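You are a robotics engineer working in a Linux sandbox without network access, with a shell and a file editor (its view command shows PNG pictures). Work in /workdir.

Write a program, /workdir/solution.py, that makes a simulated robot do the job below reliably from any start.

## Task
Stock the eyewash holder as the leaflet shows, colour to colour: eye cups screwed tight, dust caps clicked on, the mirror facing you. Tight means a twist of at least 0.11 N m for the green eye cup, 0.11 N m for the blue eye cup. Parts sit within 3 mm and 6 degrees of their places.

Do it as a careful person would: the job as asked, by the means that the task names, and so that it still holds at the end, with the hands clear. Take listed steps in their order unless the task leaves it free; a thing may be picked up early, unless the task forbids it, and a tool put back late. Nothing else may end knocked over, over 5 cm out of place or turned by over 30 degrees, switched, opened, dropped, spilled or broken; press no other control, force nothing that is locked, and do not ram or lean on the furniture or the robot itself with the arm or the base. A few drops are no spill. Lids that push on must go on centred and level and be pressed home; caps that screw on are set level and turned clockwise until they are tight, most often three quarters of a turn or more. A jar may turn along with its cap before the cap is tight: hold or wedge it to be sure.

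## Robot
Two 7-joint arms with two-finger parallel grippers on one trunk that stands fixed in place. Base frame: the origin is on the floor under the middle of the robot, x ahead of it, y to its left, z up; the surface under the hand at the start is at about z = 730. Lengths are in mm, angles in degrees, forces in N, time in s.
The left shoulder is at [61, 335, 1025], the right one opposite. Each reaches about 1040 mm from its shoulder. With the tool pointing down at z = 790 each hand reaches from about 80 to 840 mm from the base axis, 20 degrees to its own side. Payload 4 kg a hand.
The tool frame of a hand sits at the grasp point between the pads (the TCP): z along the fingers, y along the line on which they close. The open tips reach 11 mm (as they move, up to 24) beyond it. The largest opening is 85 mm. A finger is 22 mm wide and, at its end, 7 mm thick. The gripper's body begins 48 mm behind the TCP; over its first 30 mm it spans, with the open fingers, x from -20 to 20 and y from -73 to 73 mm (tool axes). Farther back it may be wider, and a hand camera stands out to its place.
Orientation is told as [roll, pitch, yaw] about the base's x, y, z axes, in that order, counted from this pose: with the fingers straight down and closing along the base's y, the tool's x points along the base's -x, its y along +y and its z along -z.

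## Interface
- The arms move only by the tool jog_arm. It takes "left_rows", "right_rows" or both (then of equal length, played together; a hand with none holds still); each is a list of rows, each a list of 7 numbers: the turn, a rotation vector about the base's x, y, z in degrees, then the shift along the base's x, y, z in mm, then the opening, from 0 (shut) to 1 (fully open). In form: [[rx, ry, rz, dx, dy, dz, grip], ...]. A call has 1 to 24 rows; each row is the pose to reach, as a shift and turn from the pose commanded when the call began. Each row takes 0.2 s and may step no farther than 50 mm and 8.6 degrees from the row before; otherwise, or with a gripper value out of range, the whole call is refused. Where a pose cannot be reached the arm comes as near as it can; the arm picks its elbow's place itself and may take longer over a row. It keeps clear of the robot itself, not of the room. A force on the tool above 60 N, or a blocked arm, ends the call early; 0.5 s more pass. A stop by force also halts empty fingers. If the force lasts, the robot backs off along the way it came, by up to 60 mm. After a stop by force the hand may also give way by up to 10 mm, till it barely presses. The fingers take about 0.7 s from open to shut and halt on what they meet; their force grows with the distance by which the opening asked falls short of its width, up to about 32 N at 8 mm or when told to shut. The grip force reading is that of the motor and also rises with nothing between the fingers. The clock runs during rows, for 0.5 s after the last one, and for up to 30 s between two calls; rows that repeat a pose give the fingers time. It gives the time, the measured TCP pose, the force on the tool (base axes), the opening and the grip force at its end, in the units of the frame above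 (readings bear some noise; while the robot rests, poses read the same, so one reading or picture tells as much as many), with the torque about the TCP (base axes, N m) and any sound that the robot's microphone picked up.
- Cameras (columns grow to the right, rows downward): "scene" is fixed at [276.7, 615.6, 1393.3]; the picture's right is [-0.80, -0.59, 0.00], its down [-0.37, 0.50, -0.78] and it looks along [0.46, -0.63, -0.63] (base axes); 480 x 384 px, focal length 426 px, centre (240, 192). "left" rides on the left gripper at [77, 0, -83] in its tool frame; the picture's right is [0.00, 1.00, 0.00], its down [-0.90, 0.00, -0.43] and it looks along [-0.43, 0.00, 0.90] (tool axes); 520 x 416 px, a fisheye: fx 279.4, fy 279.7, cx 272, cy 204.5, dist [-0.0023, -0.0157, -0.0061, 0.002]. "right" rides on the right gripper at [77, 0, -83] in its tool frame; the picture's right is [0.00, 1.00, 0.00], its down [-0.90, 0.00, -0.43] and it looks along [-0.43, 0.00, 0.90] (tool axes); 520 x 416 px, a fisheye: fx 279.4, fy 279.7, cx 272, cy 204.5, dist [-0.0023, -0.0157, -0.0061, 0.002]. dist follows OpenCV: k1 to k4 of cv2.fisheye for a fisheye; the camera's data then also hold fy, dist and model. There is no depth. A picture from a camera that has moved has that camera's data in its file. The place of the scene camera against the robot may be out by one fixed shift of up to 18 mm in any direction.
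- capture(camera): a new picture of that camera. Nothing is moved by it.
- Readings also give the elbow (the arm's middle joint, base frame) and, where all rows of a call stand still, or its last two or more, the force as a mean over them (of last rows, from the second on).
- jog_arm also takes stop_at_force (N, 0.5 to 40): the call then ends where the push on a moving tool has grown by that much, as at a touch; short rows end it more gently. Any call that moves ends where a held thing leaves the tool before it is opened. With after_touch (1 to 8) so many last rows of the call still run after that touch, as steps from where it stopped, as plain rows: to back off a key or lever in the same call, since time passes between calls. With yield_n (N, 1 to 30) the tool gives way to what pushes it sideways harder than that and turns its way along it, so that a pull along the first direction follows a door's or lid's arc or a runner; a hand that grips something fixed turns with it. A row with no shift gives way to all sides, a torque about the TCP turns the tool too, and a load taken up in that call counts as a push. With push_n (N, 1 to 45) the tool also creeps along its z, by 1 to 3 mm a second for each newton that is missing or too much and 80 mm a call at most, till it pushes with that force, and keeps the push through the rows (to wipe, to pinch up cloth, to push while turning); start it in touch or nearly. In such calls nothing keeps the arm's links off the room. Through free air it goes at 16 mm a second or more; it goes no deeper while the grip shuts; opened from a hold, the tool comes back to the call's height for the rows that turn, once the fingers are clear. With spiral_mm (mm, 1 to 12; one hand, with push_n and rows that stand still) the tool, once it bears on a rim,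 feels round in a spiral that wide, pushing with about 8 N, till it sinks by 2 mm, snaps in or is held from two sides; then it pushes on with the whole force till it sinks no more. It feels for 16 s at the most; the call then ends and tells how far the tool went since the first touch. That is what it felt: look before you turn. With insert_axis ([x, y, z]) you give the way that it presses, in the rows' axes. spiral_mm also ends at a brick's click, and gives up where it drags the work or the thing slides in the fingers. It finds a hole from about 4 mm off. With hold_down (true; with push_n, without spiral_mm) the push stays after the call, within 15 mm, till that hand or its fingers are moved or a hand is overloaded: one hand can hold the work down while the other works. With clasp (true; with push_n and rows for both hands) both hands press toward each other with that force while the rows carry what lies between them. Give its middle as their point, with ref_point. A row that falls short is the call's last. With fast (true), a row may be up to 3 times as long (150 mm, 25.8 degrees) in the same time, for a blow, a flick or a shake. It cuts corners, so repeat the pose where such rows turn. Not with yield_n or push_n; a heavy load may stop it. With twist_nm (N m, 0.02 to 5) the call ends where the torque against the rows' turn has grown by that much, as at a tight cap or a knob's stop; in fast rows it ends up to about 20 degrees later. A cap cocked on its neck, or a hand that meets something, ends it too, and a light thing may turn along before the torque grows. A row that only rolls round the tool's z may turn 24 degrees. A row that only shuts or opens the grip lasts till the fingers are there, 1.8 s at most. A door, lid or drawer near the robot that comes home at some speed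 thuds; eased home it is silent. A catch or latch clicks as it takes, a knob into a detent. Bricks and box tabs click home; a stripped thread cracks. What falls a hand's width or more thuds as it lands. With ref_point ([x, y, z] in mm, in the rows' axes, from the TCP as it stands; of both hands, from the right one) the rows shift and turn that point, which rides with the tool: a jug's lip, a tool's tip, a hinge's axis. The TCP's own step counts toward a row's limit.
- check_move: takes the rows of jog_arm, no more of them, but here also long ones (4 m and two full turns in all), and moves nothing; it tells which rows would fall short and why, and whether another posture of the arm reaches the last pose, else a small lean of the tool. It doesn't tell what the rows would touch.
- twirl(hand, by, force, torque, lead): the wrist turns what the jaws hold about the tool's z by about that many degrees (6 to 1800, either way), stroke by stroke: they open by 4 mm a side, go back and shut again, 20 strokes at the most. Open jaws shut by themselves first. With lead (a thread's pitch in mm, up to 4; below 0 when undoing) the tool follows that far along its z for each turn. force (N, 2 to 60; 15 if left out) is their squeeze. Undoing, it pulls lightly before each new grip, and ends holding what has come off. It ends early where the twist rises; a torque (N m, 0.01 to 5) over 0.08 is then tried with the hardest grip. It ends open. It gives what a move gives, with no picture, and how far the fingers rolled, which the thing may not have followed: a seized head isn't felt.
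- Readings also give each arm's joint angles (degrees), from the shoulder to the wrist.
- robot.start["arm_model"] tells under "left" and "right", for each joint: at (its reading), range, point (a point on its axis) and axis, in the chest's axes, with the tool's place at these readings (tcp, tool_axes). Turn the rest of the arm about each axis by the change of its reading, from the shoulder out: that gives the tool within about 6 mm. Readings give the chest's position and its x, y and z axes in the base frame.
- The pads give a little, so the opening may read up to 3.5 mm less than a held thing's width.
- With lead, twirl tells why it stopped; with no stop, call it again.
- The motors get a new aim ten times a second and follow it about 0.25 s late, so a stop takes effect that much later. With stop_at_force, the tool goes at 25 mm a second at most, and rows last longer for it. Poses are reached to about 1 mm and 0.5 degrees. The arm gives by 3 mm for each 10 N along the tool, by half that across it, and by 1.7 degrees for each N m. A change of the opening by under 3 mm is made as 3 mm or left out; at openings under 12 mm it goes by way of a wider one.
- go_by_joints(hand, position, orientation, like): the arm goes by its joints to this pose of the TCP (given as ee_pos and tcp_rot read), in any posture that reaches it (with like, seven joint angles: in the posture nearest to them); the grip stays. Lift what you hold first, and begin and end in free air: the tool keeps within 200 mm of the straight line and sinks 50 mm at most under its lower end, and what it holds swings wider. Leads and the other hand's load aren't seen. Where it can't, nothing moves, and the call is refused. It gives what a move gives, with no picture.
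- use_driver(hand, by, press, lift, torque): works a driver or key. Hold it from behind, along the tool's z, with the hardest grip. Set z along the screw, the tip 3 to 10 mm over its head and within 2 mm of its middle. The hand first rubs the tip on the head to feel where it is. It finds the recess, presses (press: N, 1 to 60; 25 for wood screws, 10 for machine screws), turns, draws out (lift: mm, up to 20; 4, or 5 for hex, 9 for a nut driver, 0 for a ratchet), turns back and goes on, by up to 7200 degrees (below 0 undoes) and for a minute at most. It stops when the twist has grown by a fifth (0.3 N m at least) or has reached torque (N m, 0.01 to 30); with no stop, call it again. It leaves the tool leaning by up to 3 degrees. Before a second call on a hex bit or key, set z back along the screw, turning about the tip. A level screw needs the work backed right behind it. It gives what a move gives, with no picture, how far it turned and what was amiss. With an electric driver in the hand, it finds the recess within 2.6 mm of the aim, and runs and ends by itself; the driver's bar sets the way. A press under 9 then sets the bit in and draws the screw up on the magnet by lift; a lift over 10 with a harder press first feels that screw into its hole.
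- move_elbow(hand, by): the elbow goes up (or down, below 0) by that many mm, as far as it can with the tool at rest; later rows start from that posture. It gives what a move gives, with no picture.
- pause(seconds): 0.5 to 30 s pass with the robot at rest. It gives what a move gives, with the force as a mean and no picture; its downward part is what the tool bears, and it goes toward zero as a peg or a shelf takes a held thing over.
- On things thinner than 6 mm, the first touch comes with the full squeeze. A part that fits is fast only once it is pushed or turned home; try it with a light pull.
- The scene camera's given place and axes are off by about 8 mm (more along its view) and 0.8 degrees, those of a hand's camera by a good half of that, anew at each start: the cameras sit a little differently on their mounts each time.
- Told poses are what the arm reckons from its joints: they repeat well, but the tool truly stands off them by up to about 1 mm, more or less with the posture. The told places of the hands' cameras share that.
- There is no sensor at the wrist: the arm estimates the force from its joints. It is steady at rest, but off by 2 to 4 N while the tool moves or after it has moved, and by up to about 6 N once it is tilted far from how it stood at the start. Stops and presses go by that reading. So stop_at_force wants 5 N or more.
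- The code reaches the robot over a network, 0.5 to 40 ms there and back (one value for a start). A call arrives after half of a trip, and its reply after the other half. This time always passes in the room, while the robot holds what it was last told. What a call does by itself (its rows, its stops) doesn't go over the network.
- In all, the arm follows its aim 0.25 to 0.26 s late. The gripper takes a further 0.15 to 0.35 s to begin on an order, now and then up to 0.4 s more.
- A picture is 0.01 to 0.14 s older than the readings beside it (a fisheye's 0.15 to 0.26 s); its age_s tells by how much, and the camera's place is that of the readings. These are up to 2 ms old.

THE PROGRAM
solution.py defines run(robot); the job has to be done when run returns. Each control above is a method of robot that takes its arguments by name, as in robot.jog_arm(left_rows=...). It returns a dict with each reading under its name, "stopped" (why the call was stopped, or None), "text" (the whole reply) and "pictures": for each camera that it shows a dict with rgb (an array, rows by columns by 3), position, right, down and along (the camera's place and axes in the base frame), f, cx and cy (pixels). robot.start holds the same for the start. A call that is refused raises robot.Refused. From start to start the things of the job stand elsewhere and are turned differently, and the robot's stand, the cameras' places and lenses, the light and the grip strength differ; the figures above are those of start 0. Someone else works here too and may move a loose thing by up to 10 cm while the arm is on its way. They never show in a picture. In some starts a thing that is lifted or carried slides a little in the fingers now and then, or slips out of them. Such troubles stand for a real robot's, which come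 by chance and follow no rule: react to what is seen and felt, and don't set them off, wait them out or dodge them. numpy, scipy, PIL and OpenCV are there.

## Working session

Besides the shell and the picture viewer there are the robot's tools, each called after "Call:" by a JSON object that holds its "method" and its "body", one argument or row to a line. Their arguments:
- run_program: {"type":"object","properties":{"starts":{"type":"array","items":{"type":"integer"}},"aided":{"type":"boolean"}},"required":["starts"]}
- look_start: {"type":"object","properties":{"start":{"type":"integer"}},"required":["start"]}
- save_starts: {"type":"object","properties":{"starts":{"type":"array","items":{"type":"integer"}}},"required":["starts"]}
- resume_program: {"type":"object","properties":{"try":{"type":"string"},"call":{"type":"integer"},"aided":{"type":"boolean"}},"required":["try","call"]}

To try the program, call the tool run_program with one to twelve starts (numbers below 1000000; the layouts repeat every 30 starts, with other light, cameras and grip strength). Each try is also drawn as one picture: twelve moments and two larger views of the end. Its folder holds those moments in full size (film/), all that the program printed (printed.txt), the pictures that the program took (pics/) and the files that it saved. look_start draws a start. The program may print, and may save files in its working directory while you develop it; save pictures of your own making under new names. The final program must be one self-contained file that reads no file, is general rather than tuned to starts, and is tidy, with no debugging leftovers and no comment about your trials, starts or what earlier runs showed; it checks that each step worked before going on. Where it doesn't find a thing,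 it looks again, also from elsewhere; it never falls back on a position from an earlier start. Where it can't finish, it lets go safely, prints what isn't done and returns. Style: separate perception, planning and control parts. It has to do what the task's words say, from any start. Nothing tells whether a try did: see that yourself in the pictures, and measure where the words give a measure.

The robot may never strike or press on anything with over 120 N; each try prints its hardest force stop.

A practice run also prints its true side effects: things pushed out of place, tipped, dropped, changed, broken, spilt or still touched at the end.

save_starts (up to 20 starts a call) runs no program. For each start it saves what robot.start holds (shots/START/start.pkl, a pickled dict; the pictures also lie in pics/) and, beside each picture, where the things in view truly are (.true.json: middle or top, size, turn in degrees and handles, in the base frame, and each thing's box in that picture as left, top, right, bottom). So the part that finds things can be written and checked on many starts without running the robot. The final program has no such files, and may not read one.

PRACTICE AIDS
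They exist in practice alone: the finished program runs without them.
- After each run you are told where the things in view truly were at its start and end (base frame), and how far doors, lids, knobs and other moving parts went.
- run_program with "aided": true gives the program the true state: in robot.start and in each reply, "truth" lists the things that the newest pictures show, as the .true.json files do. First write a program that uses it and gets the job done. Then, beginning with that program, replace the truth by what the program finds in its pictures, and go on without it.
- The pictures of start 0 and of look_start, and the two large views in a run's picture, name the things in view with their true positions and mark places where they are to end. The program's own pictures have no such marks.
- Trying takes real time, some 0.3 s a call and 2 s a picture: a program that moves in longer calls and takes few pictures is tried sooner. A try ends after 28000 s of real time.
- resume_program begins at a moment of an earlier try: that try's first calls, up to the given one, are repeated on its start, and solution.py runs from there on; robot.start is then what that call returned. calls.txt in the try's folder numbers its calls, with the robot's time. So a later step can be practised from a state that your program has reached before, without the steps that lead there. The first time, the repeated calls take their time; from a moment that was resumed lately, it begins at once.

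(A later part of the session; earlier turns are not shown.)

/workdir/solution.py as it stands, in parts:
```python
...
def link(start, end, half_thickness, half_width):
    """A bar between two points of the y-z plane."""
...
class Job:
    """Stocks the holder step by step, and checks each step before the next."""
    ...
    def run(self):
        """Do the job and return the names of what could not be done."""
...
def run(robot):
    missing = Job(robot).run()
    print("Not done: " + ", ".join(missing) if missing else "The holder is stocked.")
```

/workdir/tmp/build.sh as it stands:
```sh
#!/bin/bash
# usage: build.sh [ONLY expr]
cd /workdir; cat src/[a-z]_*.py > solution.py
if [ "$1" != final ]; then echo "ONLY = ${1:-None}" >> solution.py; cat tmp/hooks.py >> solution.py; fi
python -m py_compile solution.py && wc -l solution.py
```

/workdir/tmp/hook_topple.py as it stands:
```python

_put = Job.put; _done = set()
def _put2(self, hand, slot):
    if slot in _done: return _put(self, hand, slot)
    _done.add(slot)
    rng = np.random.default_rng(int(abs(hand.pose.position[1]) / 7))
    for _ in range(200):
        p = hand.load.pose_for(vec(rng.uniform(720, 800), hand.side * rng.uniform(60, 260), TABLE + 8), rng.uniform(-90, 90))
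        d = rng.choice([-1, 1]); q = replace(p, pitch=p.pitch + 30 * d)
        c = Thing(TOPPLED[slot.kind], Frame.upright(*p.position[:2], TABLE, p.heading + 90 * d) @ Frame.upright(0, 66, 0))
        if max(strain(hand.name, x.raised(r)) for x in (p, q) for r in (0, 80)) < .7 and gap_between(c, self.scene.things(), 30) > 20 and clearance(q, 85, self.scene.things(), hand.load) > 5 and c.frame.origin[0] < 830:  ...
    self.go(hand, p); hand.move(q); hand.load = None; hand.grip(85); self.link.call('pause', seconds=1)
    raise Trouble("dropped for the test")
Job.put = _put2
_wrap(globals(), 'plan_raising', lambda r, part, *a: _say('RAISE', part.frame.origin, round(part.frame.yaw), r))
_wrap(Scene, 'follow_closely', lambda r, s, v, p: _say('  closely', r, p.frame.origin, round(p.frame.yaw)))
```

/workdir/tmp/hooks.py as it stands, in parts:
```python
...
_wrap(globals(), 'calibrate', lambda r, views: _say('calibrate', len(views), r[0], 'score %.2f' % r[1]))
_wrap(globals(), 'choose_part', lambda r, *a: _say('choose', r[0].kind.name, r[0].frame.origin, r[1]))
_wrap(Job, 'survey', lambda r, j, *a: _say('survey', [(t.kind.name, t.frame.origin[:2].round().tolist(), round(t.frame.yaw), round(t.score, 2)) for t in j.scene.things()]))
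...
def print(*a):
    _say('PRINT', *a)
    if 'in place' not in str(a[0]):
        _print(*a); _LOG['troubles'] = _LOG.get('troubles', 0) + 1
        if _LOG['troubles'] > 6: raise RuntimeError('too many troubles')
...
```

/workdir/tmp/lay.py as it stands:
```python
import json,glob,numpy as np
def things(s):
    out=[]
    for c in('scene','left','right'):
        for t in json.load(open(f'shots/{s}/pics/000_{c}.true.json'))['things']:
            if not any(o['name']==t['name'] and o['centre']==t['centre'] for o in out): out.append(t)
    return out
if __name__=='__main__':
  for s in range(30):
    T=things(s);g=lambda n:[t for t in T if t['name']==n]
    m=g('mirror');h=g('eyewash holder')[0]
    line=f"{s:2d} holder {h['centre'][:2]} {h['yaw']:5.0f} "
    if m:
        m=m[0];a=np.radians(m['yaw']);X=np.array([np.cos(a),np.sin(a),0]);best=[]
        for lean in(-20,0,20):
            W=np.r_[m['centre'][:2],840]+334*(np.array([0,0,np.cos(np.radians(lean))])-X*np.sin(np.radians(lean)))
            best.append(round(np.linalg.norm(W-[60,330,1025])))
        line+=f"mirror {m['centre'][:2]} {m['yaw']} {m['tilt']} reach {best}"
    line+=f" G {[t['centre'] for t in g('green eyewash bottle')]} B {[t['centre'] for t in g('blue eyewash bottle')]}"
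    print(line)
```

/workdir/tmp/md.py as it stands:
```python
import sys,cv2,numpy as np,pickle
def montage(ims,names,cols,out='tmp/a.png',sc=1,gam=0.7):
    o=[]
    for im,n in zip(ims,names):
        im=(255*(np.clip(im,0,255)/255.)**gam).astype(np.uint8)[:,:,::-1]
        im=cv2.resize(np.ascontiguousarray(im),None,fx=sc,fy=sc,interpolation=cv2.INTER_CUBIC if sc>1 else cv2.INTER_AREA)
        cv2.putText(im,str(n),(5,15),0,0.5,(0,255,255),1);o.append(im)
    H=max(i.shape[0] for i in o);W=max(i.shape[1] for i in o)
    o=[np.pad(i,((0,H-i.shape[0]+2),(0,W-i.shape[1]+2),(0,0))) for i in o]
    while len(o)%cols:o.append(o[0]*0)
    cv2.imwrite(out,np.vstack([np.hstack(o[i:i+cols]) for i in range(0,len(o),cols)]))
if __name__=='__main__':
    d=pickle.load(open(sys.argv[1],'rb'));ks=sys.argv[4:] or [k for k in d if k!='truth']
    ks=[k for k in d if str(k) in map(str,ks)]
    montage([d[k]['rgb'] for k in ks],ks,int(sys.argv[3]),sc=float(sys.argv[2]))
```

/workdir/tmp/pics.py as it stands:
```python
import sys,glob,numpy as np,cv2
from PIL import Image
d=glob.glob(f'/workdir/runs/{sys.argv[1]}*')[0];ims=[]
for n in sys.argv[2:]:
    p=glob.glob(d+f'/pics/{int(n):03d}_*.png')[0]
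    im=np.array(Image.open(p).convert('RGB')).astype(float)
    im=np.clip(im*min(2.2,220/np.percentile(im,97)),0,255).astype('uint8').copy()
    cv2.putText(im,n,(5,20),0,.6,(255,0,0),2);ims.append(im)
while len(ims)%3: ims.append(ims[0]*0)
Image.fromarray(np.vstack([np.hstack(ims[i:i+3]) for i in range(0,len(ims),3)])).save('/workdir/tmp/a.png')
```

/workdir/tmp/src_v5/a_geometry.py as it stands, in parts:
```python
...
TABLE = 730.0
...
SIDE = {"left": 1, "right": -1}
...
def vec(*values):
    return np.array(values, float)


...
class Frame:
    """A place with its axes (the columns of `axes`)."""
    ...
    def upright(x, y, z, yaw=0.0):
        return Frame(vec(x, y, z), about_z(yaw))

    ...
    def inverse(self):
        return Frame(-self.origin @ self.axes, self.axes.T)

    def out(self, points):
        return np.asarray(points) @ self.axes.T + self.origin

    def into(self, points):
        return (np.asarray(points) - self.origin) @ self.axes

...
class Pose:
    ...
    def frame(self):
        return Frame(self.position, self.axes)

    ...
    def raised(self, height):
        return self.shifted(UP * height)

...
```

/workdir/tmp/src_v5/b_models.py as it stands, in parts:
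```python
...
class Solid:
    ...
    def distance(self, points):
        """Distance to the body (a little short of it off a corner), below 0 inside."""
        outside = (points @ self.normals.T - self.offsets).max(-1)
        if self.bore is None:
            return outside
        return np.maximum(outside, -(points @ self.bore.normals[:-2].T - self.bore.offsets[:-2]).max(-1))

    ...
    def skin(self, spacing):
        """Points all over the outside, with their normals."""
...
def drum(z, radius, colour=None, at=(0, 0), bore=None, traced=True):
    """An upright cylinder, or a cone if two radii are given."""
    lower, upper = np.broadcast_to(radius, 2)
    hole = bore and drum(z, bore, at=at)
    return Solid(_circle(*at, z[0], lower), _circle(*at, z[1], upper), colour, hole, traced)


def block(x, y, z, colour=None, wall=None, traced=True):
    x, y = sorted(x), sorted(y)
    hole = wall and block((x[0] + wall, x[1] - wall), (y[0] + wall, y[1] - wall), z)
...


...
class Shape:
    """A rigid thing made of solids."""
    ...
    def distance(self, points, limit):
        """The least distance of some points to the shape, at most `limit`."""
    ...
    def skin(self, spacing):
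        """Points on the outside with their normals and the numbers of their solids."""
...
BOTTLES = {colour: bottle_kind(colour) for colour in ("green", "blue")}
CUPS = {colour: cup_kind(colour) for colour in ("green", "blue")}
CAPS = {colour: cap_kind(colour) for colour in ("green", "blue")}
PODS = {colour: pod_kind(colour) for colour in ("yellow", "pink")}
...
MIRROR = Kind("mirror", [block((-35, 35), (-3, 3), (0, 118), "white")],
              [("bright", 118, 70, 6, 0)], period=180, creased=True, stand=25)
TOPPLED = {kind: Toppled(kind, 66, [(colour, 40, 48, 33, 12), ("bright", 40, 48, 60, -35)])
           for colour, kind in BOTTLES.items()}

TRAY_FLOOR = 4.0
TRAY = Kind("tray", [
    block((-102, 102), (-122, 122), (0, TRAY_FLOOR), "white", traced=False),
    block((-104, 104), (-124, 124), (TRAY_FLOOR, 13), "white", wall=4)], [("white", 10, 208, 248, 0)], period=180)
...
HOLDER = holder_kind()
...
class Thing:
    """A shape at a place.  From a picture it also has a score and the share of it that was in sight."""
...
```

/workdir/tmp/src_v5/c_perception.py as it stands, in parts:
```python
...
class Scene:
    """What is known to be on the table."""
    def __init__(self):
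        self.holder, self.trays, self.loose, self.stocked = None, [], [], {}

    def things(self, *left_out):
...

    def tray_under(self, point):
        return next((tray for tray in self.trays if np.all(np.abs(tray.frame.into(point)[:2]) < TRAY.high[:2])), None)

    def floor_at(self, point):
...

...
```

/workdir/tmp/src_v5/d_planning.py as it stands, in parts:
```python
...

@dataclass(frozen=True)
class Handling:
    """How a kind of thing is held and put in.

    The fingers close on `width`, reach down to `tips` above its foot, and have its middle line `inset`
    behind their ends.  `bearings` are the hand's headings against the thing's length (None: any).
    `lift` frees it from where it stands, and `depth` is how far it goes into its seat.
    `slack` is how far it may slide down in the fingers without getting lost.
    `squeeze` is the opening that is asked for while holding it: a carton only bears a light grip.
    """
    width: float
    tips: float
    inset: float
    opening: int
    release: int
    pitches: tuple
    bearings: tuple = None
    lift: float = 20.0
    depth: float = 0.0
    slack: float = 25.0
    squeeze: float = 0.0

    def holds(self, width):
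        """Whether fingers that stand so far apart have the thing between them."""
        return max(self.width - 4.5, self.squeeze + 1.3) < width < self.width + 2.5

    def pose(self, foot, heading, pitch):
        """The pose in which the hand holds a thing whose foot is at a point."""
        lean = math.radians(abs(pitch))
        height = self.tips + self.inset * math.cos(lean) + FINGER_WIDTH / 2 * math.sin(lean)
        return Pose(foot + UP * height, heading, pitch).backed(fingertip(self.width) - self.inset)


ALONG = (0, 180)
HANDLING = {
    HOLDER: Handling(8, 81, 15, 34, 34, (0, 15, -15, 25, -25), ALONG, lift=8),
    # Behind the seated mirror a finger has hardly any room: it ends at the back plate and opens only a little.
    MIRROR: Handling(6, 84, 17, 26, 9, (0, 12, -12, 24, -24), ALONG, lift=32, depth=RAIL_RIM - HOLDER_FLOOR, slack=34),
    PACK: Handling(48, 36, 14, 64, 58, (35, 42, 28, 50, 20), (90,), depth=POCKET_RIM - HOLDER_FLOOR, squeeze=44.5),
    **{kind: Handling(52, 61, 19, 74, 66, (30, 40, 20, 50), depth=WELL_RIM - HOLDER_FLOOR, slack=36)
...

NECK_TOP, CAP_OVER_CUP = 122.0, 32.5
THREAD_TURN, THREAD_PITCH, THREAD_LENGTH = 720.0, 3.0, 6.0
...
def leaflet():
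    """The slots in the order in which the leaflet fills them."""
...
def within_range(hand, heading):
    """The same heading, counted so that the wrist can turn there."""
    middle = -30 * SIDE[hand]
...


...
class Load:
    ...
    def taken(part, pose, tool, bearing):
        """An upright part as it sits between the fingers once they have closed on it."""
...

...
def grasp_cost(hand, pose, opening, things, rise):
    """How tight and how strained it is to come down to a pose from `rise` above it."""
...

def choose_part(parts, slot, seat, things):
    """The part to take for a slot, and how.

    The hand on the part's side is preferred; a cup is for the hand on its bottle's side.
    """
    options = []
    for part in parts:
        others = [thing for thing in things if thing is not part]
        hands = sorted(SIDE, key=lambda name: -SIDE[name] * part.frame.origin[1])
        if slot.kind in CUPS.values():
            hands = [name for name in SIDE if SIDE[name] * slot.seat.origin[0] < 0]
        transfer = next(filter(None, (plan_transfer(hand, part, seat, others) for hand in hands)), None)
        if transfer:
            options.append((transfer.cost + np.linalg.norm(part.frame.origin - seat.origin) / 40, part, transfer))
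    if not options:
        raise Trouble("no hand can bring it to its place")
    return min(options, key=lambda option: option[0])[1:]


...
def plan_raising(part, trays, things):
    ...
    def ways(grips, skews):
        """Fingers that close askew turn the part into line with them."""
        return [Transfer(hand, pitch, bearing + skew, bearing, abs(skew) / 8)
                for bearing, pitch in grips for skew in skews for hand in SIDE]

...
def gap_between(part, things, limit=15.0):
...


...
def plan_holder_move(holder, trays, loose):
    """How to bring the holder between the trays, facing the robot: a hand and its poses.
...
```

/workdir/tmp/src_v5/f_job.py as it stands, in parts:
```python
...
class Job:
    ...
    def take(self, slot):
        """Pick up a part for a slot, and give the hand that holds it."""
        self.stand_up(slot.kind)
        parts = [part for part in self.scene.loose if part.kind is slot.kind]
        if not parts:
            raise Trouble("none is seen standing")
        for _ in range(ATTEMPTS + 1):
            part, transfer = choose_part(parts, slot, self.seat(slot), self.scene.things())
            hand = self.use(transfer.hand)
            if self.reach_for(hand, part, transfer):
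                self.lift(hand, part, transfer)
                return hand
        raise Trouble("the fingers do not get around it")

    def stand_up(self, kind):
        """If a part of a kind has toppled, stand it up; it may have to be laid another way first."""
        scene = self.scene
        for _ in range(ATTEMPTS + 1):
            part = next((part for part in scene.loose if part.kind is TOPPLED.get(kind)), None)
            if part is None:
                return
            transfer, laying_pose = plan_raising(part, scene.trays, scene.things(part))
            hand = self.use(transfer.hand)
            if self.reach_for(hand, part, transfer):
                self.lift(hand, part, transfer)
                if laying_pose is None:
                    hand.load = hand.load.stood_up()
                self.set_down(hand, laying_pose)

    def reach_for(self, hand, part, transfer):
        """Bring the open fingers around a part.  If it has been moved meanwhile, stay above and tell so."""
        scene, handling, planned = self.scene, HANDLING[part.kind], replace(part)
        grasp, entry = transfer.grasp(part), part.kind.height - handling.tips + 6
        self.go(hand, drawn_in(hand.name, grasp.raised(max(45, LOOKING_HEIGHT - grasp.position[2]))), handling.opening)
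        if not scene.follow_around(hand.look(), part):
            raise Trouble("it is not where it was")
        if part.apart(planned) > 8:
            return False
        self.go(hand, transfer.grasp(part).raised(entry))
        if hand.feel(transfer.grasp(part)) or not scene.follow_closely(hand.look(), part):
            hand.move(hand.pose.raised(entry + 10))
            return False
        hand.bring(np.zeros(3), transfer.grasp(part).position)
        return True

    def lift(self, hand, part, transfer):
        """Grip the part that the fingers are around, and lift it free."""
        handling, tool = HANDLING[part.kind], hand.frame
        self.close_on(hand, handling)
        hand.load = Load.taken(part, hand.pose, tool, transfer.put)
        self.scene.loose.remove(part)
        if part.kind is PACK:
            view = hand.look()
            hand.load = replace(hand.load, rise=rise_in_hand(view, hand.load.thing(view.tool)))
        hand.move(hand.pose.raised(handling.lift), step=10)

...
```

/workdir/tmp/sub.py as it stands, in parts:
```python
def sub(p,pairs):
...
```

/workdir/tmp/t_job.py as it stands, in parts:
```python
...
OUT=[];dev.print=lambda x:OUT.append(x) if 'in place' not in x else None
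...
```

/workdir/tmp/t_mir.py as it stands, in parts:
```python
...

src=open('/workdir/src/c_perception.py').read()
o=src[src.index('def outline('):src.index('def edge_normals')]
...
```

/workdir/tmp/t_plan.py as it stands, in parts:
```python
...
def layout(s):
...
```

```bash
cd /workdir && cat tmp/t_plan.py | head -40; python tmp/pics.py 053_start955 348 352 517 584 657 662
```

```text
from dev import *
from lay import things
def layout(s):
    T=true_things(things(s));trays=[]
    for c,sg in(('pink',1),('yellow',-1)):
        pods=[t for t in T if t.kind is PODS[c]]
        if len(pods)<4:
            f=glob.glob(f'/workdir/runs/01[89]_start{s}/data.pkl')
            if not f: return None
            T=true_things(pickle.load(open(f[0],'rb'))['truth']);pods=[t for t in T if t.kind is PODS[c]][:4]
        F=Frame.upright(*np.mean([t.frame.origin for t in pods],0),pods[0].frame.yaw);trays.append(Thing(TRAY,F@Frame.upright(32*sg,51,-4)))
        col='green' if sg>0 else 'blue'
        for kind,at in((CUPS[col],(95,57)),(CAPS[col],(91,-17)),(PACK,(-3,83))):
            if not any(t.kind is kind and t.frame.origin[1]*sg>0 for t in T): T.append(Thing(kind,F@Frame.upright(at[0]*sg,at[1],0)))
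    H=[t for t in T if t.kind is HOLDER][0]
    return H,trays,[t for t in T if t.kind is not HOLDER]
```

View /workdir/tmp/a.png

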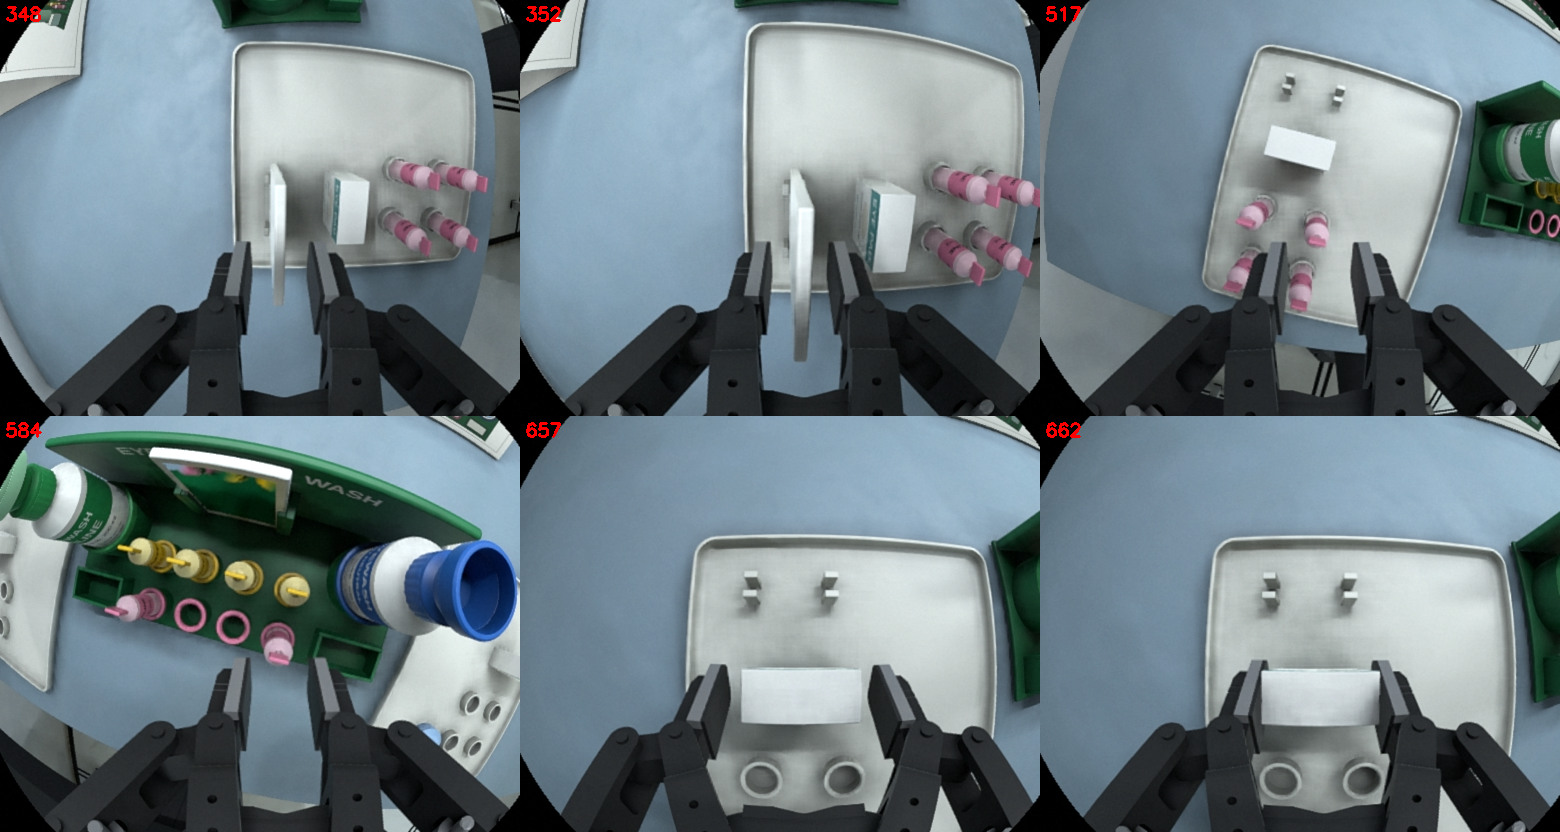

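```bash
cd /workdir && export OMP_NUM_THREADS=1 && cat > tmp/t_move.py <<'E'
from t_plan import *
import dev
COL=Shape([drum((0,14),13)]); POS=Shape([block((-27,27),(-8,8),(0,25))])
def cases(half,N=3):
  for s in range(half,30,2):
    H,trays,loose=layout(s); rng=np.random.default_rng(s)
    pl=plan_holder_move(H,trays,loose)
    if pl:
        f=pl[1][-1].frame@pl[1][0].frame.inverse()@H.frame; H=Thing(HOLDER,Frame.upright(*f.origin[:2],TABLE,f.yaw))
    sc=Scene(); sc.holder,sc.trays,sc.loose=H,trays,list(loose)
    stands=[Thing(POS if t.kind is MIRROR else COL,t.frame) for t in loose if t.kind.stand]
    for slot in leaflet():
        seat=H.frame@slot.seat
        t=min((p for p in sc.loose if p.kind is slot.kind),key=lambda p:np.linalg.norm(p.frame.origin-seat.origin))
        sc.loose.remove(t)
        if not t.kind.stand:
            n=0
            for _ in range(400):
                a=rng.uniform(0,6.28);p=t.frame.origin+rng.uniform(30,100)*vec(np.cos(a),np.sin(a),0)
                if abs(sc.floor_at(p)-p[2])>1.5 or p[0]<440: continue
                c=Thing(t.kind,Frame.upright(*p,t.frame.yaw+rng.uniform(-20,20)*bool(t.kind.period)));P=c.frame.out(c.kind.skin(4.)[0])
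                if all(o.kind.distance(o.frame.into(P),3)>=3 for o in sc.things(*trays)+stands) and all(tr.kind.solids[1].distance(tr.frame.into(P)).min()>2 for tr in trays):
                    yield s,slot,c,seat,sc,stands; n+=1
                    if n==N: break
        sc.stocked[slot]=Thing(slot.kind,seat)
if __name__=='__main__':
    res={};t0=time.time()
    for s,slot,c,seat,sc,stands in cases(int(sys.argv[1])):
        try: ok=choose_part([c],slot,seat,sc.things()+stands)[1].cost
        except Trouble: ok=np.inf
        res.setdefault(slot.kind.name.split()[-1],[]).append(ok)
    print({k:(len(v),int(np.isinf(v).sum()),int((np.array(v)>25).sum())) for k,v in res.items()},time.time()-t0)
E
cd tmp; (python t_move.py 0 & python t_move.py 1; wait)
```

```text
Traceback (most recent call last):
Traceback (most recent call last):
  File "/workdir/tmp/t_move.py", line 28, in <module>
    for s,slot,c,seat,sc,stands in cases(int(sys.argv[1])):
                                   ~~~~~^^^^^^^^^^^^^^^^^^
  File "/workdir/tmp/t_move.py", line 6, in cases
    H,trays,loose=layout(s); rng=np.random.default_rng(s)
                  ~~~~~~^^^
  File "/workdir/tmp/t_plan.py", line 4, in layout
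    T=true_things(things(s));trays=[]
                  ~~~~~~^^^
  File "/workdir/tmp/t_move.py", line 28, in <module>
    for s,slot,c,seat,sc,stands in cases(int(sys.argv[1])):
                                   ~~~~~^^^^^^^^^^^^^^^^^^
  File "/workdir/tmp/lay.py", line 5, in things
    for t in json.load(open(f'shots/{s}/pics/000_{c}.true.json'))['things']:
                       ~~~~^^^^^^^^^^^^^^^^^^^^^^^^^^^^^^^^^^^^^
  File "/workdir/tmp/t_move.py", line 6, in cases
    H,trays,loose=layout(s); rng=np.random.default_rng(s)
                  ~~~~~~^^^
  File "/workdir/tmp/t_plan.py", line 4, in layout
    T=true_things(things(s));trays=[]
                  ~~~~~~^^^
  File "/workdir/tmp/lay.py", line 5, in things
    for t in json.load(open(f'shots/{s}/pics/000_{c}.true.json'))['things']:
                       ~~~~^^^^^^^^^^^^^^^^^^^^^^^^^^^^^^^^^^^^^
FileNotFoundError: [Errno 2] No such file or directory: 'shots/0/pics/000_scene.true.json'
FileNotFoundError: [Errno 2] No such file or directory: 'shots/1/pics/000_scene.true.json'
```

```bash
cd /workdir && export OMP_NUM_THREADS=1 && (python tmp/t_move.py 0 & python tmp/t_move.py 1; wait)
```

```text
{'bottle': (90, 0, 0), 'cup': (90, 8, 8), 'cap': (90, 4, 6), 'pack': (90, 0, 0)} 46.66531205177307
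{'bottle': (90, 0, 0), 'cup': (90, 6, 6), 'cap': (90, 2, 2), 'pack': (90, 0, 0)} 47.46821045875549
```

```bash
cd /workdir && export OMP_NUM_THREADS=1 && cat > tmp/t_move2.py <<'E'
from t_move import *
for s,slot,c,seat,sc,stands in cases(int(sys.argv[1]),8):
    if slot.base is None: continue
    H=HANDLING[c.kind]; hand='left' if slot.seat.origin[0]<0 else 'right'; T=sc.things()+stands
    def best(step,op,rise=0): return min(grasp_cost(hand,H.pose(c.frame.origin,within_range(hand,c.frame.yaw+b),0).raised(rise),op,T,16) for b in range(0,360,step))
    a=best(15,H.opening)
    if a>14:
        near=sorted((round(gap_between(c,[t],60)),getattr(t.kind,'name','stand')) for t in T if t.kind is not TRAY)[:3]
        print(s,c.kind.name,*('%.0f'%x for x in(a,best(5,H.opening),best(5,int(H.width+7)),best(5,int(H.width+7),8 if 'cup' in c.kind.name else 5))),near,flush=True)
E
(python tmp/t_move2.py 0 >/tmp/a0 & python tmp/t_move2.py 1 >/tmp/a1; wait); cat /tmp/a0 /tmp/a1
```

```text
0 blue dust cap 16 16 10 10 [(11, 'stand'), (15, 'yellow pod'), (44, 'yellow pod')]
0 blue dust cap inf 9 8 7 [(13, 'stand'), (17, 'yellow pod'), (44, 'yellow pod')]
2 green dust cap 21 18 8 8 [(8, 'stand'), (12, 'pink pod'), (42, 'stand')]
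2 blue dust cap inf 29 10 10 [(8, 'stand'), (12, 'yellow pod'), (44, 'stand')]
2 blue dust cap inf 17 11 11 [(3, 'stand'), (7, 'yellow pod'), (37, 'stand')]
4 green eye cup 23 6 7 7 [(11, 'eye pad pack'), (14, 'mirror'), (16, 'stand')]
4 green eye cup inf inf inf 10 [(9, 'eye pad pack'), (15, 'stand'), (18, 'pink pod')]
4 green eye cup inf inf inf 10 [(5, 'eye pad pack'), (17, 'stand'), (19, 'pink pod')]
6 green eye cup inf inf inf 10 [(6, 'mirror'), (8, 'stand'), (10, 'eye pad pack')]
6 green eye cup inf inf inf 10 [(6, 'eye pad pack'), (17, 'stand'), (20, 'pink pod')]
6 green dust cap inf 16 14 16 [(7, 'eye pad pack'), (13, 'stand'), (17, 'pink pod')]
6 blue dust cap 40 9 9 10 [(12, 'stand'), (16, 'yellow pod'), (44, 'yellow pod')]
8 green eye cup 29 29 inf 15 [(6, 'eye pad pack'), (21, 'pink pod'), (26, 'stand')]
8 green dust cap 18 7 6 6 [(10, 'eye pad pack'), (21, 'stand'), (25, 'pink pod')]
10 green eye cup inf inf inf 10 [(3, 'eye pad pack'), (10, 'mirror'), (10, 'stand')]
10 green dust cap inf inf inf inf [(3, 'stand'), (7, 'pink pod'), (10, 'eye pad pack')]
12 green eye cup inf inf inf inf [(3, 'stand'), (5, 'pink pod'), (6, 'eye pad pack')]
12 green eye cup 19 9 9 6 [(9, 'mirror'), (11, 'stand'), (15, 'eye pad pack')]
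12 green eye cup 21 10 10 5 [(5, 'mirror'), (11, 'stand'), (18, 'eye pad pack')]
12 blue eye cup inf inf inf 10 [(4, 'eye pad pack'), (18, 'stand'), (20, 'yellow pod')]
12 blue dust cap 56 43 13 13 [(4, 'stand'), (8, 'yellow pod'), (41, 'stand')]
14 green eye cup inf inf inf 10 [(10, 'eye pad pack'), (12, 'stand'), (14, 'pink pod')]
14 blue eye cup 15 6 12 6 [(4, 'blue dust cap'), (4, 'stand'), (6, 'yellow pod')]
14 green dust cap inf 11 7 6 [(14, 'stand'), (18, 'pink pod'), (44, 'pink pod')]
16 green dust cap 16 7 7 6 [(17, 'stand'), (21, 'pink pod'), (44, 'pink pod')]
16 blue dust cap 19 19 20 16 [(5, 'stand'), (6, 'stand'), (9, 'yellow pod')]
16 blue dust cap 57 22 13 10 [(7, 'stand'), (11, 'yellow pod'), (44, 'yellow pod')]
18 green eye cup 18 11 9 5 [(11, 'eye pad pack'), (20, 'stand'), (21, 'pink pod')]
18 blue dust cap 14 8 6 6 [(10, 'stand'), (14, 'yellow pod'), (40, 'stand')]
20 green eye cup inf 18 18 9 [(11, 'mirror'), (11, 'stand'), (12, 'eye pad pack')]
20 green eye cup inf inf inf 10 [(7, 'eye pad pack'), (15, 'stand'), (17, 'pink pod')]
20 green eye cup 26 26 26 10 [(8, 'mirror'), (9, 'eye pad pack'), (9, 'stand')]
20 green dust cap inf inf inf inf [(4, 'stand'), (5, 'stand'), (8, 'pink pod')]
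22 green eye cup inf 16 17 10 [(6, 'eye pad pack'), (19, 'mirror'), (19, 'stand')]
22 green eye cup 44 16 12 6 [(9, 'stand'), (11, 'pink pod'), (14, 'eye pad pack')]
22 green eye cup inf inf inf 10 [(7, 'eye pad pack'), (21, 'pink pod'), (24, 'stand')]
22 blue eye cup 24 9 8 6 [(11, 'eye pad pack'), (20, 'stand'), (21, 'yellow pod')]
22 blue dust cap 16 16 10 10 [(14, 'stand'), (18, 'yellow pod'), (44, 'yellow pod')]
24 green eye cup 40 17 17 6 [(7, 'mirror'), (10, 'stand'), (14, 'eye pad pack')]
24 green eye cup inf 12 12 10 [(9, 'eye pad pack'), (14, 'stand'), (15, 'mirror')]
24 blue dust cap 29 18 9 9 [(7, 'stand'), (11, 'yellow pod'), (42, 'stand')]
26 blue eye cup 30 6 10 5 [(5, 'stand'), (7, 'yellow pod'), (15, 'blue dust cap')]
26 blue dust cap 17 8 9 9 [(3, 'stand'), (7, 'yellow pod'), (14, 'eye pad pack')]
28 green dust cap inf inf inf inf [(46, 'pink pod'), (48, 'pink pod'), (49, 'stand')]
1 green eye cup inf 19 inf 33 [(3, 'stand'), (5, 'green dust cap'), (6, 'pink pod')]
3 green dust cap 33 8 6 6 [(10, 'eye pad pack'), (23, 'stand'), (27, 'pink pod')]
5 green eye cup inf 22 23 6 [(7, 'mirror'), (11, 'stand'), (13, 'eye pad pack')]
5 green eye cup inf inf inf 10 [(5, 'eye pad pack'), (21, 'pink pod'), (23, 'stand')]
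7 green eye cup inf inf 9 4 [(6, 'eye pad pack'), (22, 'pink pod'), (27, 'stand')]
9 green dust cap inf 12 14 10 [(8, 'stand'), (12, 'pink pod'), (44, 'pink pod')]
11 green eye cup 16 14 12 10 [(5, 'mirror'), (5, 'stand'), (8, 'eye pad pack')]
11 blue dust cap 18 11 10 9 [(7, 'stand'), (11, 'yellow pod'), (12, 'eye pad pack')]
13 blue eye cup inf inf inf inf [(4, 'blue dust cap'), (4, 'stand'), (6, 'yellow pod')]
13 blue eye cup inf inf inf 11 [(5, 'eye pad pack'), (11, 'stand'), (14, 'yellow pod')]
13 blue dust cap inf 9 9 12 [(11, 'stand'), (15, 'yellow pod'), (44, 'yellow pod')]
13 blue dust cap 14 14 12 11 [(5, 'stand'), (7, 'stand'), (9, 'yellow pod')]
15 green eye cup inf 34 40 7 [(9, 'stand'), (11, 'pink pod'), (12, 'eye pad pack')]
15 blue dust cap inf inf inf inf [(3, 'stand'), (4, 'stand'), (7, 'yellow pod')]
17 green eye cup 16 9 9 6 [(13, 'eye pad pack'), (16, 'stand'), (18, 'pink pod')]
17 green dust cap 36 9 9 8 [(15, 'stand'), (19, 'pink pod'), (44, 'pink pod')]
19 green eye cup inf inf inf 10 [(6, 'mirror'), (6, 'stand'), (7, 'eye pad pack')]
19 green dust cap 32 14 12 12 [(5, 'stand'), (9, 'pink pod'), (39, 'stand')]
21 green eye cup inf inf inf inf [(2, 'green dust cap'), (5, 'stand'), (7, 'pink pod')]
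21 green eye cup inf inf inf 10 [(7, 'eye pad pack'), (7, 'mirror'), (7, 'stand')]
21 blue dust cap 20 20 9 8 [(8, 'stand'), (12, 'yellow pod'), (42, 'stand')]
25 blue eye cup inf inf 50 10 [(8, 'eye pad pack'), (19, 'stand'), (21, 'yellow pod')]
25 blue dust cap 19 19 20 25 [(3, 'stand'), (7, 'yellow pod'), (8, 'stand')]
27 green eye cup inf 23 inf 6 [(7, 'stand'), (9, 'pink pod'), (13, 'eye pad pack')]
29 green eye cup inf 32 32 10 [(5, 'eye pad pack'), (18, 'stand'), (22, 'mirror')]
```

```bash
cd /workdir && export OMP_NUM_THREADS=1 && python - <<'E'
import sys; sys.path.insert(0,'tmp')
from sub import sub
sub('b_models.py',[('''           for colour, kind in BOTTLES.items()}

TRAY_FLOOR''','''           for colour, kind in BOTTLES.items()}
STANDS = {MIRROR: Shape([block((-27, 27), (-8, 8), (0, MIRROR.stand))]),
          **{kind: Shape([drum((0, kind.stand), 13)]) for kind in PODS.values()}}

TRAY_FLOOR''')])
sub('c_perception.py',[('''        self.holder, self.trays, self.loose, self.stocked = None, [], [], {}
''','''        self.holder, self.trays, self.loose, self.taken, self.stocked = None, [], [], [], {}
'''),('''    def tray_under(self, point):''','''    def obstacles(self, *left_out):
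        """The things together with the stands, which are known by the parts that are or were in them."""
        stands = [Thing(STANDS[part.kind], part.frame) for part in self.loose + self.taken if part.kind in STANDS]
        return self.things(*left_out) + stands

    def take(self, part):
        self.loose.remove(part)
        self.taken.append(part)

    def tray_under(self, point):''')])
sub('d_planning.py',[('''    behind their ends.  `bearings` are the hand's headings against the thing's length (None: any).
''','''    behind their ends.  `bearings` are the hand's headings against the thing's length (None: any, `step` apart).
'''),('''    squeeze: float = 0.0

''','''    squeeze: float = 0.0
    step: int = 15

'''),('''NECK_TOP, CAP_OVER_CUP''','''# For low parts that stand close to others: a higher grip or a narrower opening.
CRAMPED = {**{kind: replace(HANDLING[kind], tips=25, opening=44, step=5) for kind in CUPS.values()},
           **{kind: replace(HANDLING[kind], opening=49, step=5) for kind in CAPS.values()}}

NECK_TOP, CAP_OVER_CUP'''),
(('@dataclass(frozen=True)\nclass Transfer','def choose_part'),'''@dataclass(frozen=True)
class Transfer:
    """The way to move a part: by which hand, at what pitch, and the bearings for taking and for putting."""
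    handling: Handling
    hand: str
    pitch: float
    take: float
    put: float
    cost: float

    def grasp(self, part):
        heading = within_range(self.hand, part.frame.yaw + self.take)
        return self.handling.pose(part.frame.origin, heading, self.pitch)


def plan_transfer(hand, part, seat, things):
    """The easiest way for a hand to bring a part to a seat, or None."""
    def cost(frame, bearing, opening, rise):
        pose = handling.pose(frame.origin, within_range(hand, frame.yaw + bearing), pitch)
        return grasp_cost(hand, pose, opening, things, rise) + abs(pose.heading + 20 * SIDE[hand]) / 200

    grips = [(HANDLING[part.kind], pitch, 0.4 * rank) for rank, pitch in enumerate(HANDLING[part.kind].pitches)]
    if part.kind in CRAMPED:
        grips.append((CRAMPED[part.kind], 0, 6.0))
    best = None
    for handling, pitch, drawback in grips:
        bearings = handling.bearings or range(0, 360, handling.step)
        put = {b: cost(seat, b, handling.release, handling.depth + handling.slack) for b in bearings}
        take = {b: cost(part.frame, b, handling.opening, 16) for b in bearings}
        pairs = zip(bearings, bearings) if handling.bearings else [(min(take, key=take.get), min(put, key=put.get))]
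        for a, b in pairs:
            total = take[a] + put[b] + drawback
            if total < (best.cost if best else math.inf):
                best = Transfer(handling, hand, pitch, a, b, total)
    return best


'''),
('[Transfer(hand, pitch, bearing + skew','[Transfer(handling, hand, pitch, bearing + skew')])
sub('f_job.py',[('self.seat(slot), self.scene.things())','self.seat(slot), self.scene.obstacles())'),
('scene.trays, scene.things(part))','scene.trays, scene.obstacles(part))'),
('scene, handling, planned = self.scene, HANDLING[part.kind], replace(part)','scene, handling, planned = self.scene, transfer.handling, replace(part)'),
('handling, tool = HANDLING[part.kind], hand.frame','handling, tool = transfer.handling, hand.frame'),
('        self.scene.loose.remove(part)\n','        self.scene.take(part)\n')])
sub('/workdir/tmp/hooks.py',[("r[0].frame.origin, r[1]))","r[0].frame.origin, replace(r[1], handling=r[1].handling.step)))")])
sub('/workdir/tmp/hook_topple.py',[("round(part.frame.yaw), r))","round(part.frame.yaw), replace(r[0], handling=0), r[1]))")])
E
(python tmp/t_move.py 0 & python tmp/t_move.py 1; wait); grep -h "choose.*\(cup\|cap\)" runs/04*/log.txt | sed 's/.*choose //; s/\[.*cost=/ /; s/)//' | awk '{k=$1" "$3; v=$4; if(v>m[k])m[k]=v; s[k]+=v; n[k]++} END{for(k in m) print k, n[k], s[k]/n[k], m[k]}'
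```

```text
{'bottle': (90, 0, 0), 'cup': (90, 1, 1), 'cap': (90, 2, 2), 'pack': (90, 0, 0)} 99.06361818313599
{'bottle': (90, 0, 0), 'cup': (90, 1, 1), 'cap': (90, 1, 1), 'pack': (90, 0, 0)} 99.99916577339172
```

```bash
cd /workdir && export OMP_NUM_THREADS=1 && cat > tmp/t_norm.py <<'E'
from t_job import *
import dev
_c=dev.choose_part;R={}
def cp(*a):
    r=_c(*a)
    if r[0].kind in CRAMPED: R.setdefault(r[0].kind.name,[]).append((round(r[1].cost,1),r[1].handling.step))
    return r
dev.choose_part=cp
for s in range(int(sys.argv[1]),30,2):
    j=Job(None);j.link.job=j;j.scene.holder,j.scene.trays,j.scene.loose=layout(s);OUT.clear()
    miss=j.run()
    if miss or OUT: print(s,miss,OUT)
for k,v in R.items(): print(k,[(float(a),b) for a,b in sorted(v)[-4:]])
E
(python tmp/t_norm.py 0 & python tmp/t_norm.py 1; wait)
tmp/build.sh "[0,1,2,3,4,5]"; sed -i 's/grips.append((CRAMPED\[part.kind\], 0, 6.0))/grips.append((CRAMPED[part.kind], 0, -60.0))/' solution.py; grep -n "60.0))" solution.py
```

```text
green eye cup [(4.3, 15), (4.3, 15), (4.3, 15), (4.3, 15)]
blue eye cup [(4.3, 15), (4.3, 15), (4.3, 15), (4.3, 15)]
green dust cap [(7.9, 15), (7.9, 15), (7.9, 15), (7.9, 15)]
blue dust cap [(7.9, 15), (7.9, 15), (7.9, 15), (8.0, 15)]
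green eye cup [(4.3, 15), (4.3, 15), (4.3, 15), (4.3, 15)]
blue eye cup [(4.3, 15), (4.3, 15), (4.3, 15), (4.3, 15)]
green dust cap [(8.0, 15), (8.0, 15), (8.0, 15), (8.0, 15)]
blue dust cap [(7.9, 15), (8.0, 15), (8.0, 15), (8.0, 15)]
2210 solution.py
1312:        grips.append((CRAMPED[part.kind], 0, -60.0))
```

Call:
{"method": "run_program", "body": {
  "starts": [955,605,929]
}}

```text
start 955: the program ran to its end; ended at 514 s after 274 calls; force stops 0; side effects: none; picture: runs/054_start955/film.png
truly, at the start (base frame, mm): eyewash holder middle [598.0, -58.0, 786.0], turned -152.0 degrees; green eyewash bottle middle [778.0, 270.0, 795.0], turned -16.0 degrees; pink pod middle [447.0, 243.0, 775.0], turned -95.0 degrees; pink pod middle [452.0, 292.0, 775.0], turned -95.0 degrees; pink pod middle [497.0, 238.0, 775.0], turned -95.0 degrees; pink pod middle [502.0, 288.0, 775.0], turned -95.0 degrees; eye pad pack middle [557.0, 260.0, 765.0], turned -95.0 degrees; blue eyewash bottle middle [634.0, -369.0, 799.0], turned -115.0 degrees; yellow pod middle [465.0, -336.0, 775.0], turned -97.0 degrees; yellow pod middle [459.0, -386.0, 775.0], turned -97.0 degrees; yellow pod middle [515.0, -342.0, 775.0], turned -97.0 degrees; yellow pod middle [509.0, -392.0, 775.0], turned -97.0 degrees; eye pad pack middle [569.0, -377.0, 765.0], turned -97.0 degrees; mirror middle [614.0, 260.0, 793.0], turned -95.0 degrees; green eye cup middle [522.0, 165.0, 755.0], turned -95.0 degrees; green dust cap middle [449.0, 176.0, 743.0], turned -95.0 degrees
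truly, at the end (base frame, mm): eyewash holder middle [581.0, -57.0, 786.0], turned -90.0 degrees; green eyewash bottle middle [598.0, 55.0, 803.0], turned 29.0 degrees; pink pod middle [447.0, 243.0, 775.0], turned -95.0 degrees; pink pod middle [452.0, 292.0, 775.0], turned -95.0 degrees; pink pod middle [497.0, 238.0, 775.0], turned -95.0 degrees; pink pod middle [502.0, 288.0, 775.0], turned -95.0 degrees; eye pad pack middle [557.0, 260.0, 765.0], turned -95.0 degrees; blue eyewash bottle middle [596.0, -170.0, 803.0], turned -169.0 degrees; yellow pod middle [465.0, -336.0, 775.0], turned -97.0 degrees; yellow pod middle [459.0, -386.0, 775.0], turned -97.0 degrees; yellow pod middle [515.0, -342.0, 775.0], turned -97.0 degrees; yellow pod middle [509.0, -392.0, 775.0], turned -97.0 degrees; eye pad pack middle [569.0, -377.0, 765.0], turned -97.0 degrees; mirror middle [614.0, 260.0, 793.0], turned -95.0 degrees; green eye cup middle [598.0, 55.0, 875.0], turned -96.0 degrees; green dust cap middle [598.0, 55.0, 896.0], turned -96.0 degrees
The holder is stocked.
time 513.8 cpu 21

start 605: the program ran to its end; ended at 522 s after 287 calls; force stops 0; side effects: none; picture: runs/054_start605/film.png
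truly, at the start (base frame, mm): eyewash holder middle [606.0, -18.0, 786.0], turned 161.0 degrees; green eyewash bottle middle [724.0, 146.0, 795.0], turned -9.0 degrees; pink pod middle [518.0, 322.0, 775.0], turned -90.0 degrees; pink pod middle [518.0, 372.0, 775.0], turned -90.0 degrees; pink pod middle [568.0, 322.0, 775.0], turned -90.0 degrees; pink pod middle [568.0, 372.0, 775.0], turned -90.0 degrees; eye pad pack middle [626.0, 351.0, 765.0], turned -90.0 degrees; blue eyewash bottle middle [747.0, -219.0, 795.0], turned 77.0 degrees; yellow pod middle [464.0, -306.0, 775.0], turned -90.0 degrees; yellow pod middle [464.0, -356.0, 775.0], turned -90.0 degrees; yellow pod middle [514.0, -306.0, 775.0], turned -90.0 degrees; yellow pod middle [514.0, -356.0, 775.0], turned -90.0 degrees; eye pad pack middle [572.0, -334.0, 765.0], turned -90.0 degrees; mirror middle [682.0, 356.0, 793.0], turned -90.0 degrees; green eye cup middle [600.0, 253.0, 755.0], turned -90.0 degrees; green dust cap middle [526.0, 256.0, 743.0], turned -90.0 degrees
truly, at the end (base frame, mm): eyewash holder middle [583.0, 4.0, 786.0], turned -90.0 degrees; green eyewash bottle middle [598.0, 116.0, 803.0], turned -10.0 degrees; pink pod middle [518.0, 322.0, 775.0], turned -90.0 degrees; pink pod middle [518.0, 372.0, 775.0], turned -90.0 degrees; pink pod middle [568.0, 322.0, 775.0], turned -90.0 degrees; pink pod middle [568.0, 372.0, 775.0], turned -90.0 degrees; eye pad pack middle [626.0, 351.0, 765.0], turned -90.0 degrees; blue eyewash bottle middle [599.0, -107.0, 803.0], turned 33.0 degrees; yellow pod middle [464.0, -306.0, 775.0], turned -90.0 degrees; yellow pod middle [464.0, -356.0, 775.0], turned -90.0 degrees; yellow pod middle [514.0, -306.0, 775.0], turned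 -90.0 degrees; yellow pod middle [514.0, -356.0, 775.0], turned -90.0 degrees; eye pad pack middle [572.0, -334.0, 765.0], turned -90.0 degrees; mirror middle [682.0, 356.0, 793.0], turned -90.0 degrees; green eye cup middle [598.0, 116.0, 875.0], turned -90.0 degrees; green dust cap middle [598.0, 116.0, 896.0], turned -67.0 degrees
The holder is stocked.
time 522.3 cpu 22

start 929: the program ran to its end; ended at 518 s after 283 calls; force stops 0; side effects: none; picture: runs/054_start929/film.png
truly, at the start (base frame, mm): eyewash holder middle [605.0, -77.0, 786.0], turned -6.0 degrees; green eyewash bottle middle [776.0, 89.0, 795.0], turned 69.0 degrees; pink pod middle [517.0, 269.0, 775.0], turned -89.0 degrees; pink pod middle [516.0, 319.0, 775.0], turned -89.0 degrees; pink pod middle [567.0, 270.0, 775.0], turned -89.0 degrees; pink pod middle [566.0, 320.0, 775.0], turned -89.0 degrees; eye pad pack middle [625.0, 298.0, 765.0], turned -89.0 degrees; blue eyewash bottle middle [714.0, -364.0, 799.0], turned 54.0 degrees; yellow pod middle [533.0, -417.0, 775.0], turned -97.0 degrees; yellow pod middle [527.0, -467.0, 775.0], turned -97.0 degrees; yellow pod middle [582.0, -423.0, 775.0], turned -97.0 degrees; yellow pod middle [576.0, -473.0, 775.0], turned -97.0 degrees; eye pad pack middle [636.0, -458.0, 765.0], turned -97.0 degrees; mirror middle [681.0, 304.0, 793.0], turned -89.0 degrees; green eye cup middle [599.0, 200.0, 755.0], turned -89.0 degrees; green dust cap middle [525.0, 203.0, 743.0], turned -89.0 degrees
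truly, at the end (base frame, mm): eyewash holder middle [583.0, -38.0, 786.0], turned -90.0 degrees; green eyewash bottle middle [599.0, 74.0, 803.0], turned 82.0 degrees; pink pod middle [517.0, 269.0, 775.0], turned -89.0 degrees; pink pod middle [516.0, 319.0, 775.0], turned -89.0 degrees; pink pod middle [567.0, 270.0, 775.0], turned -89.0 degrees; pink pod middle [566.0, 320.0, 775.0], turned -89.0 degrees; eye pad pack middle [625.0, 298.0, 765.0], turned -89.0 degrees; blue eyewash bottle middle [598.0, -150.0, 803.0], turned 13.0 degrees; yellow pod middle [533.0, -417.0, 775.0], turned -97.0 degrees; yellow pod middle [527.0, -467.0, 775.0], turned -97.0 degrees; yellow pod middle [582.0, -423.0, 775.0], turned -97.0 degrees; yellow pod middle [576.0, -473.0, 775.0], turned -97.0 degrees; eye pad pack middle [636.0, -458.0, 765.0], turned -97.0 degrees; mirror middle [681.0, 304.0, 793.0], turned -89.0 degrees; green eye cup middle [599.0, 74.0, 875.0], turned -93.0 degrees; green dust cap middle [599.0, 74.0, 896.0], turned -91.0 degrees
The holder is stocked.
time 517.9 cpu 21
```

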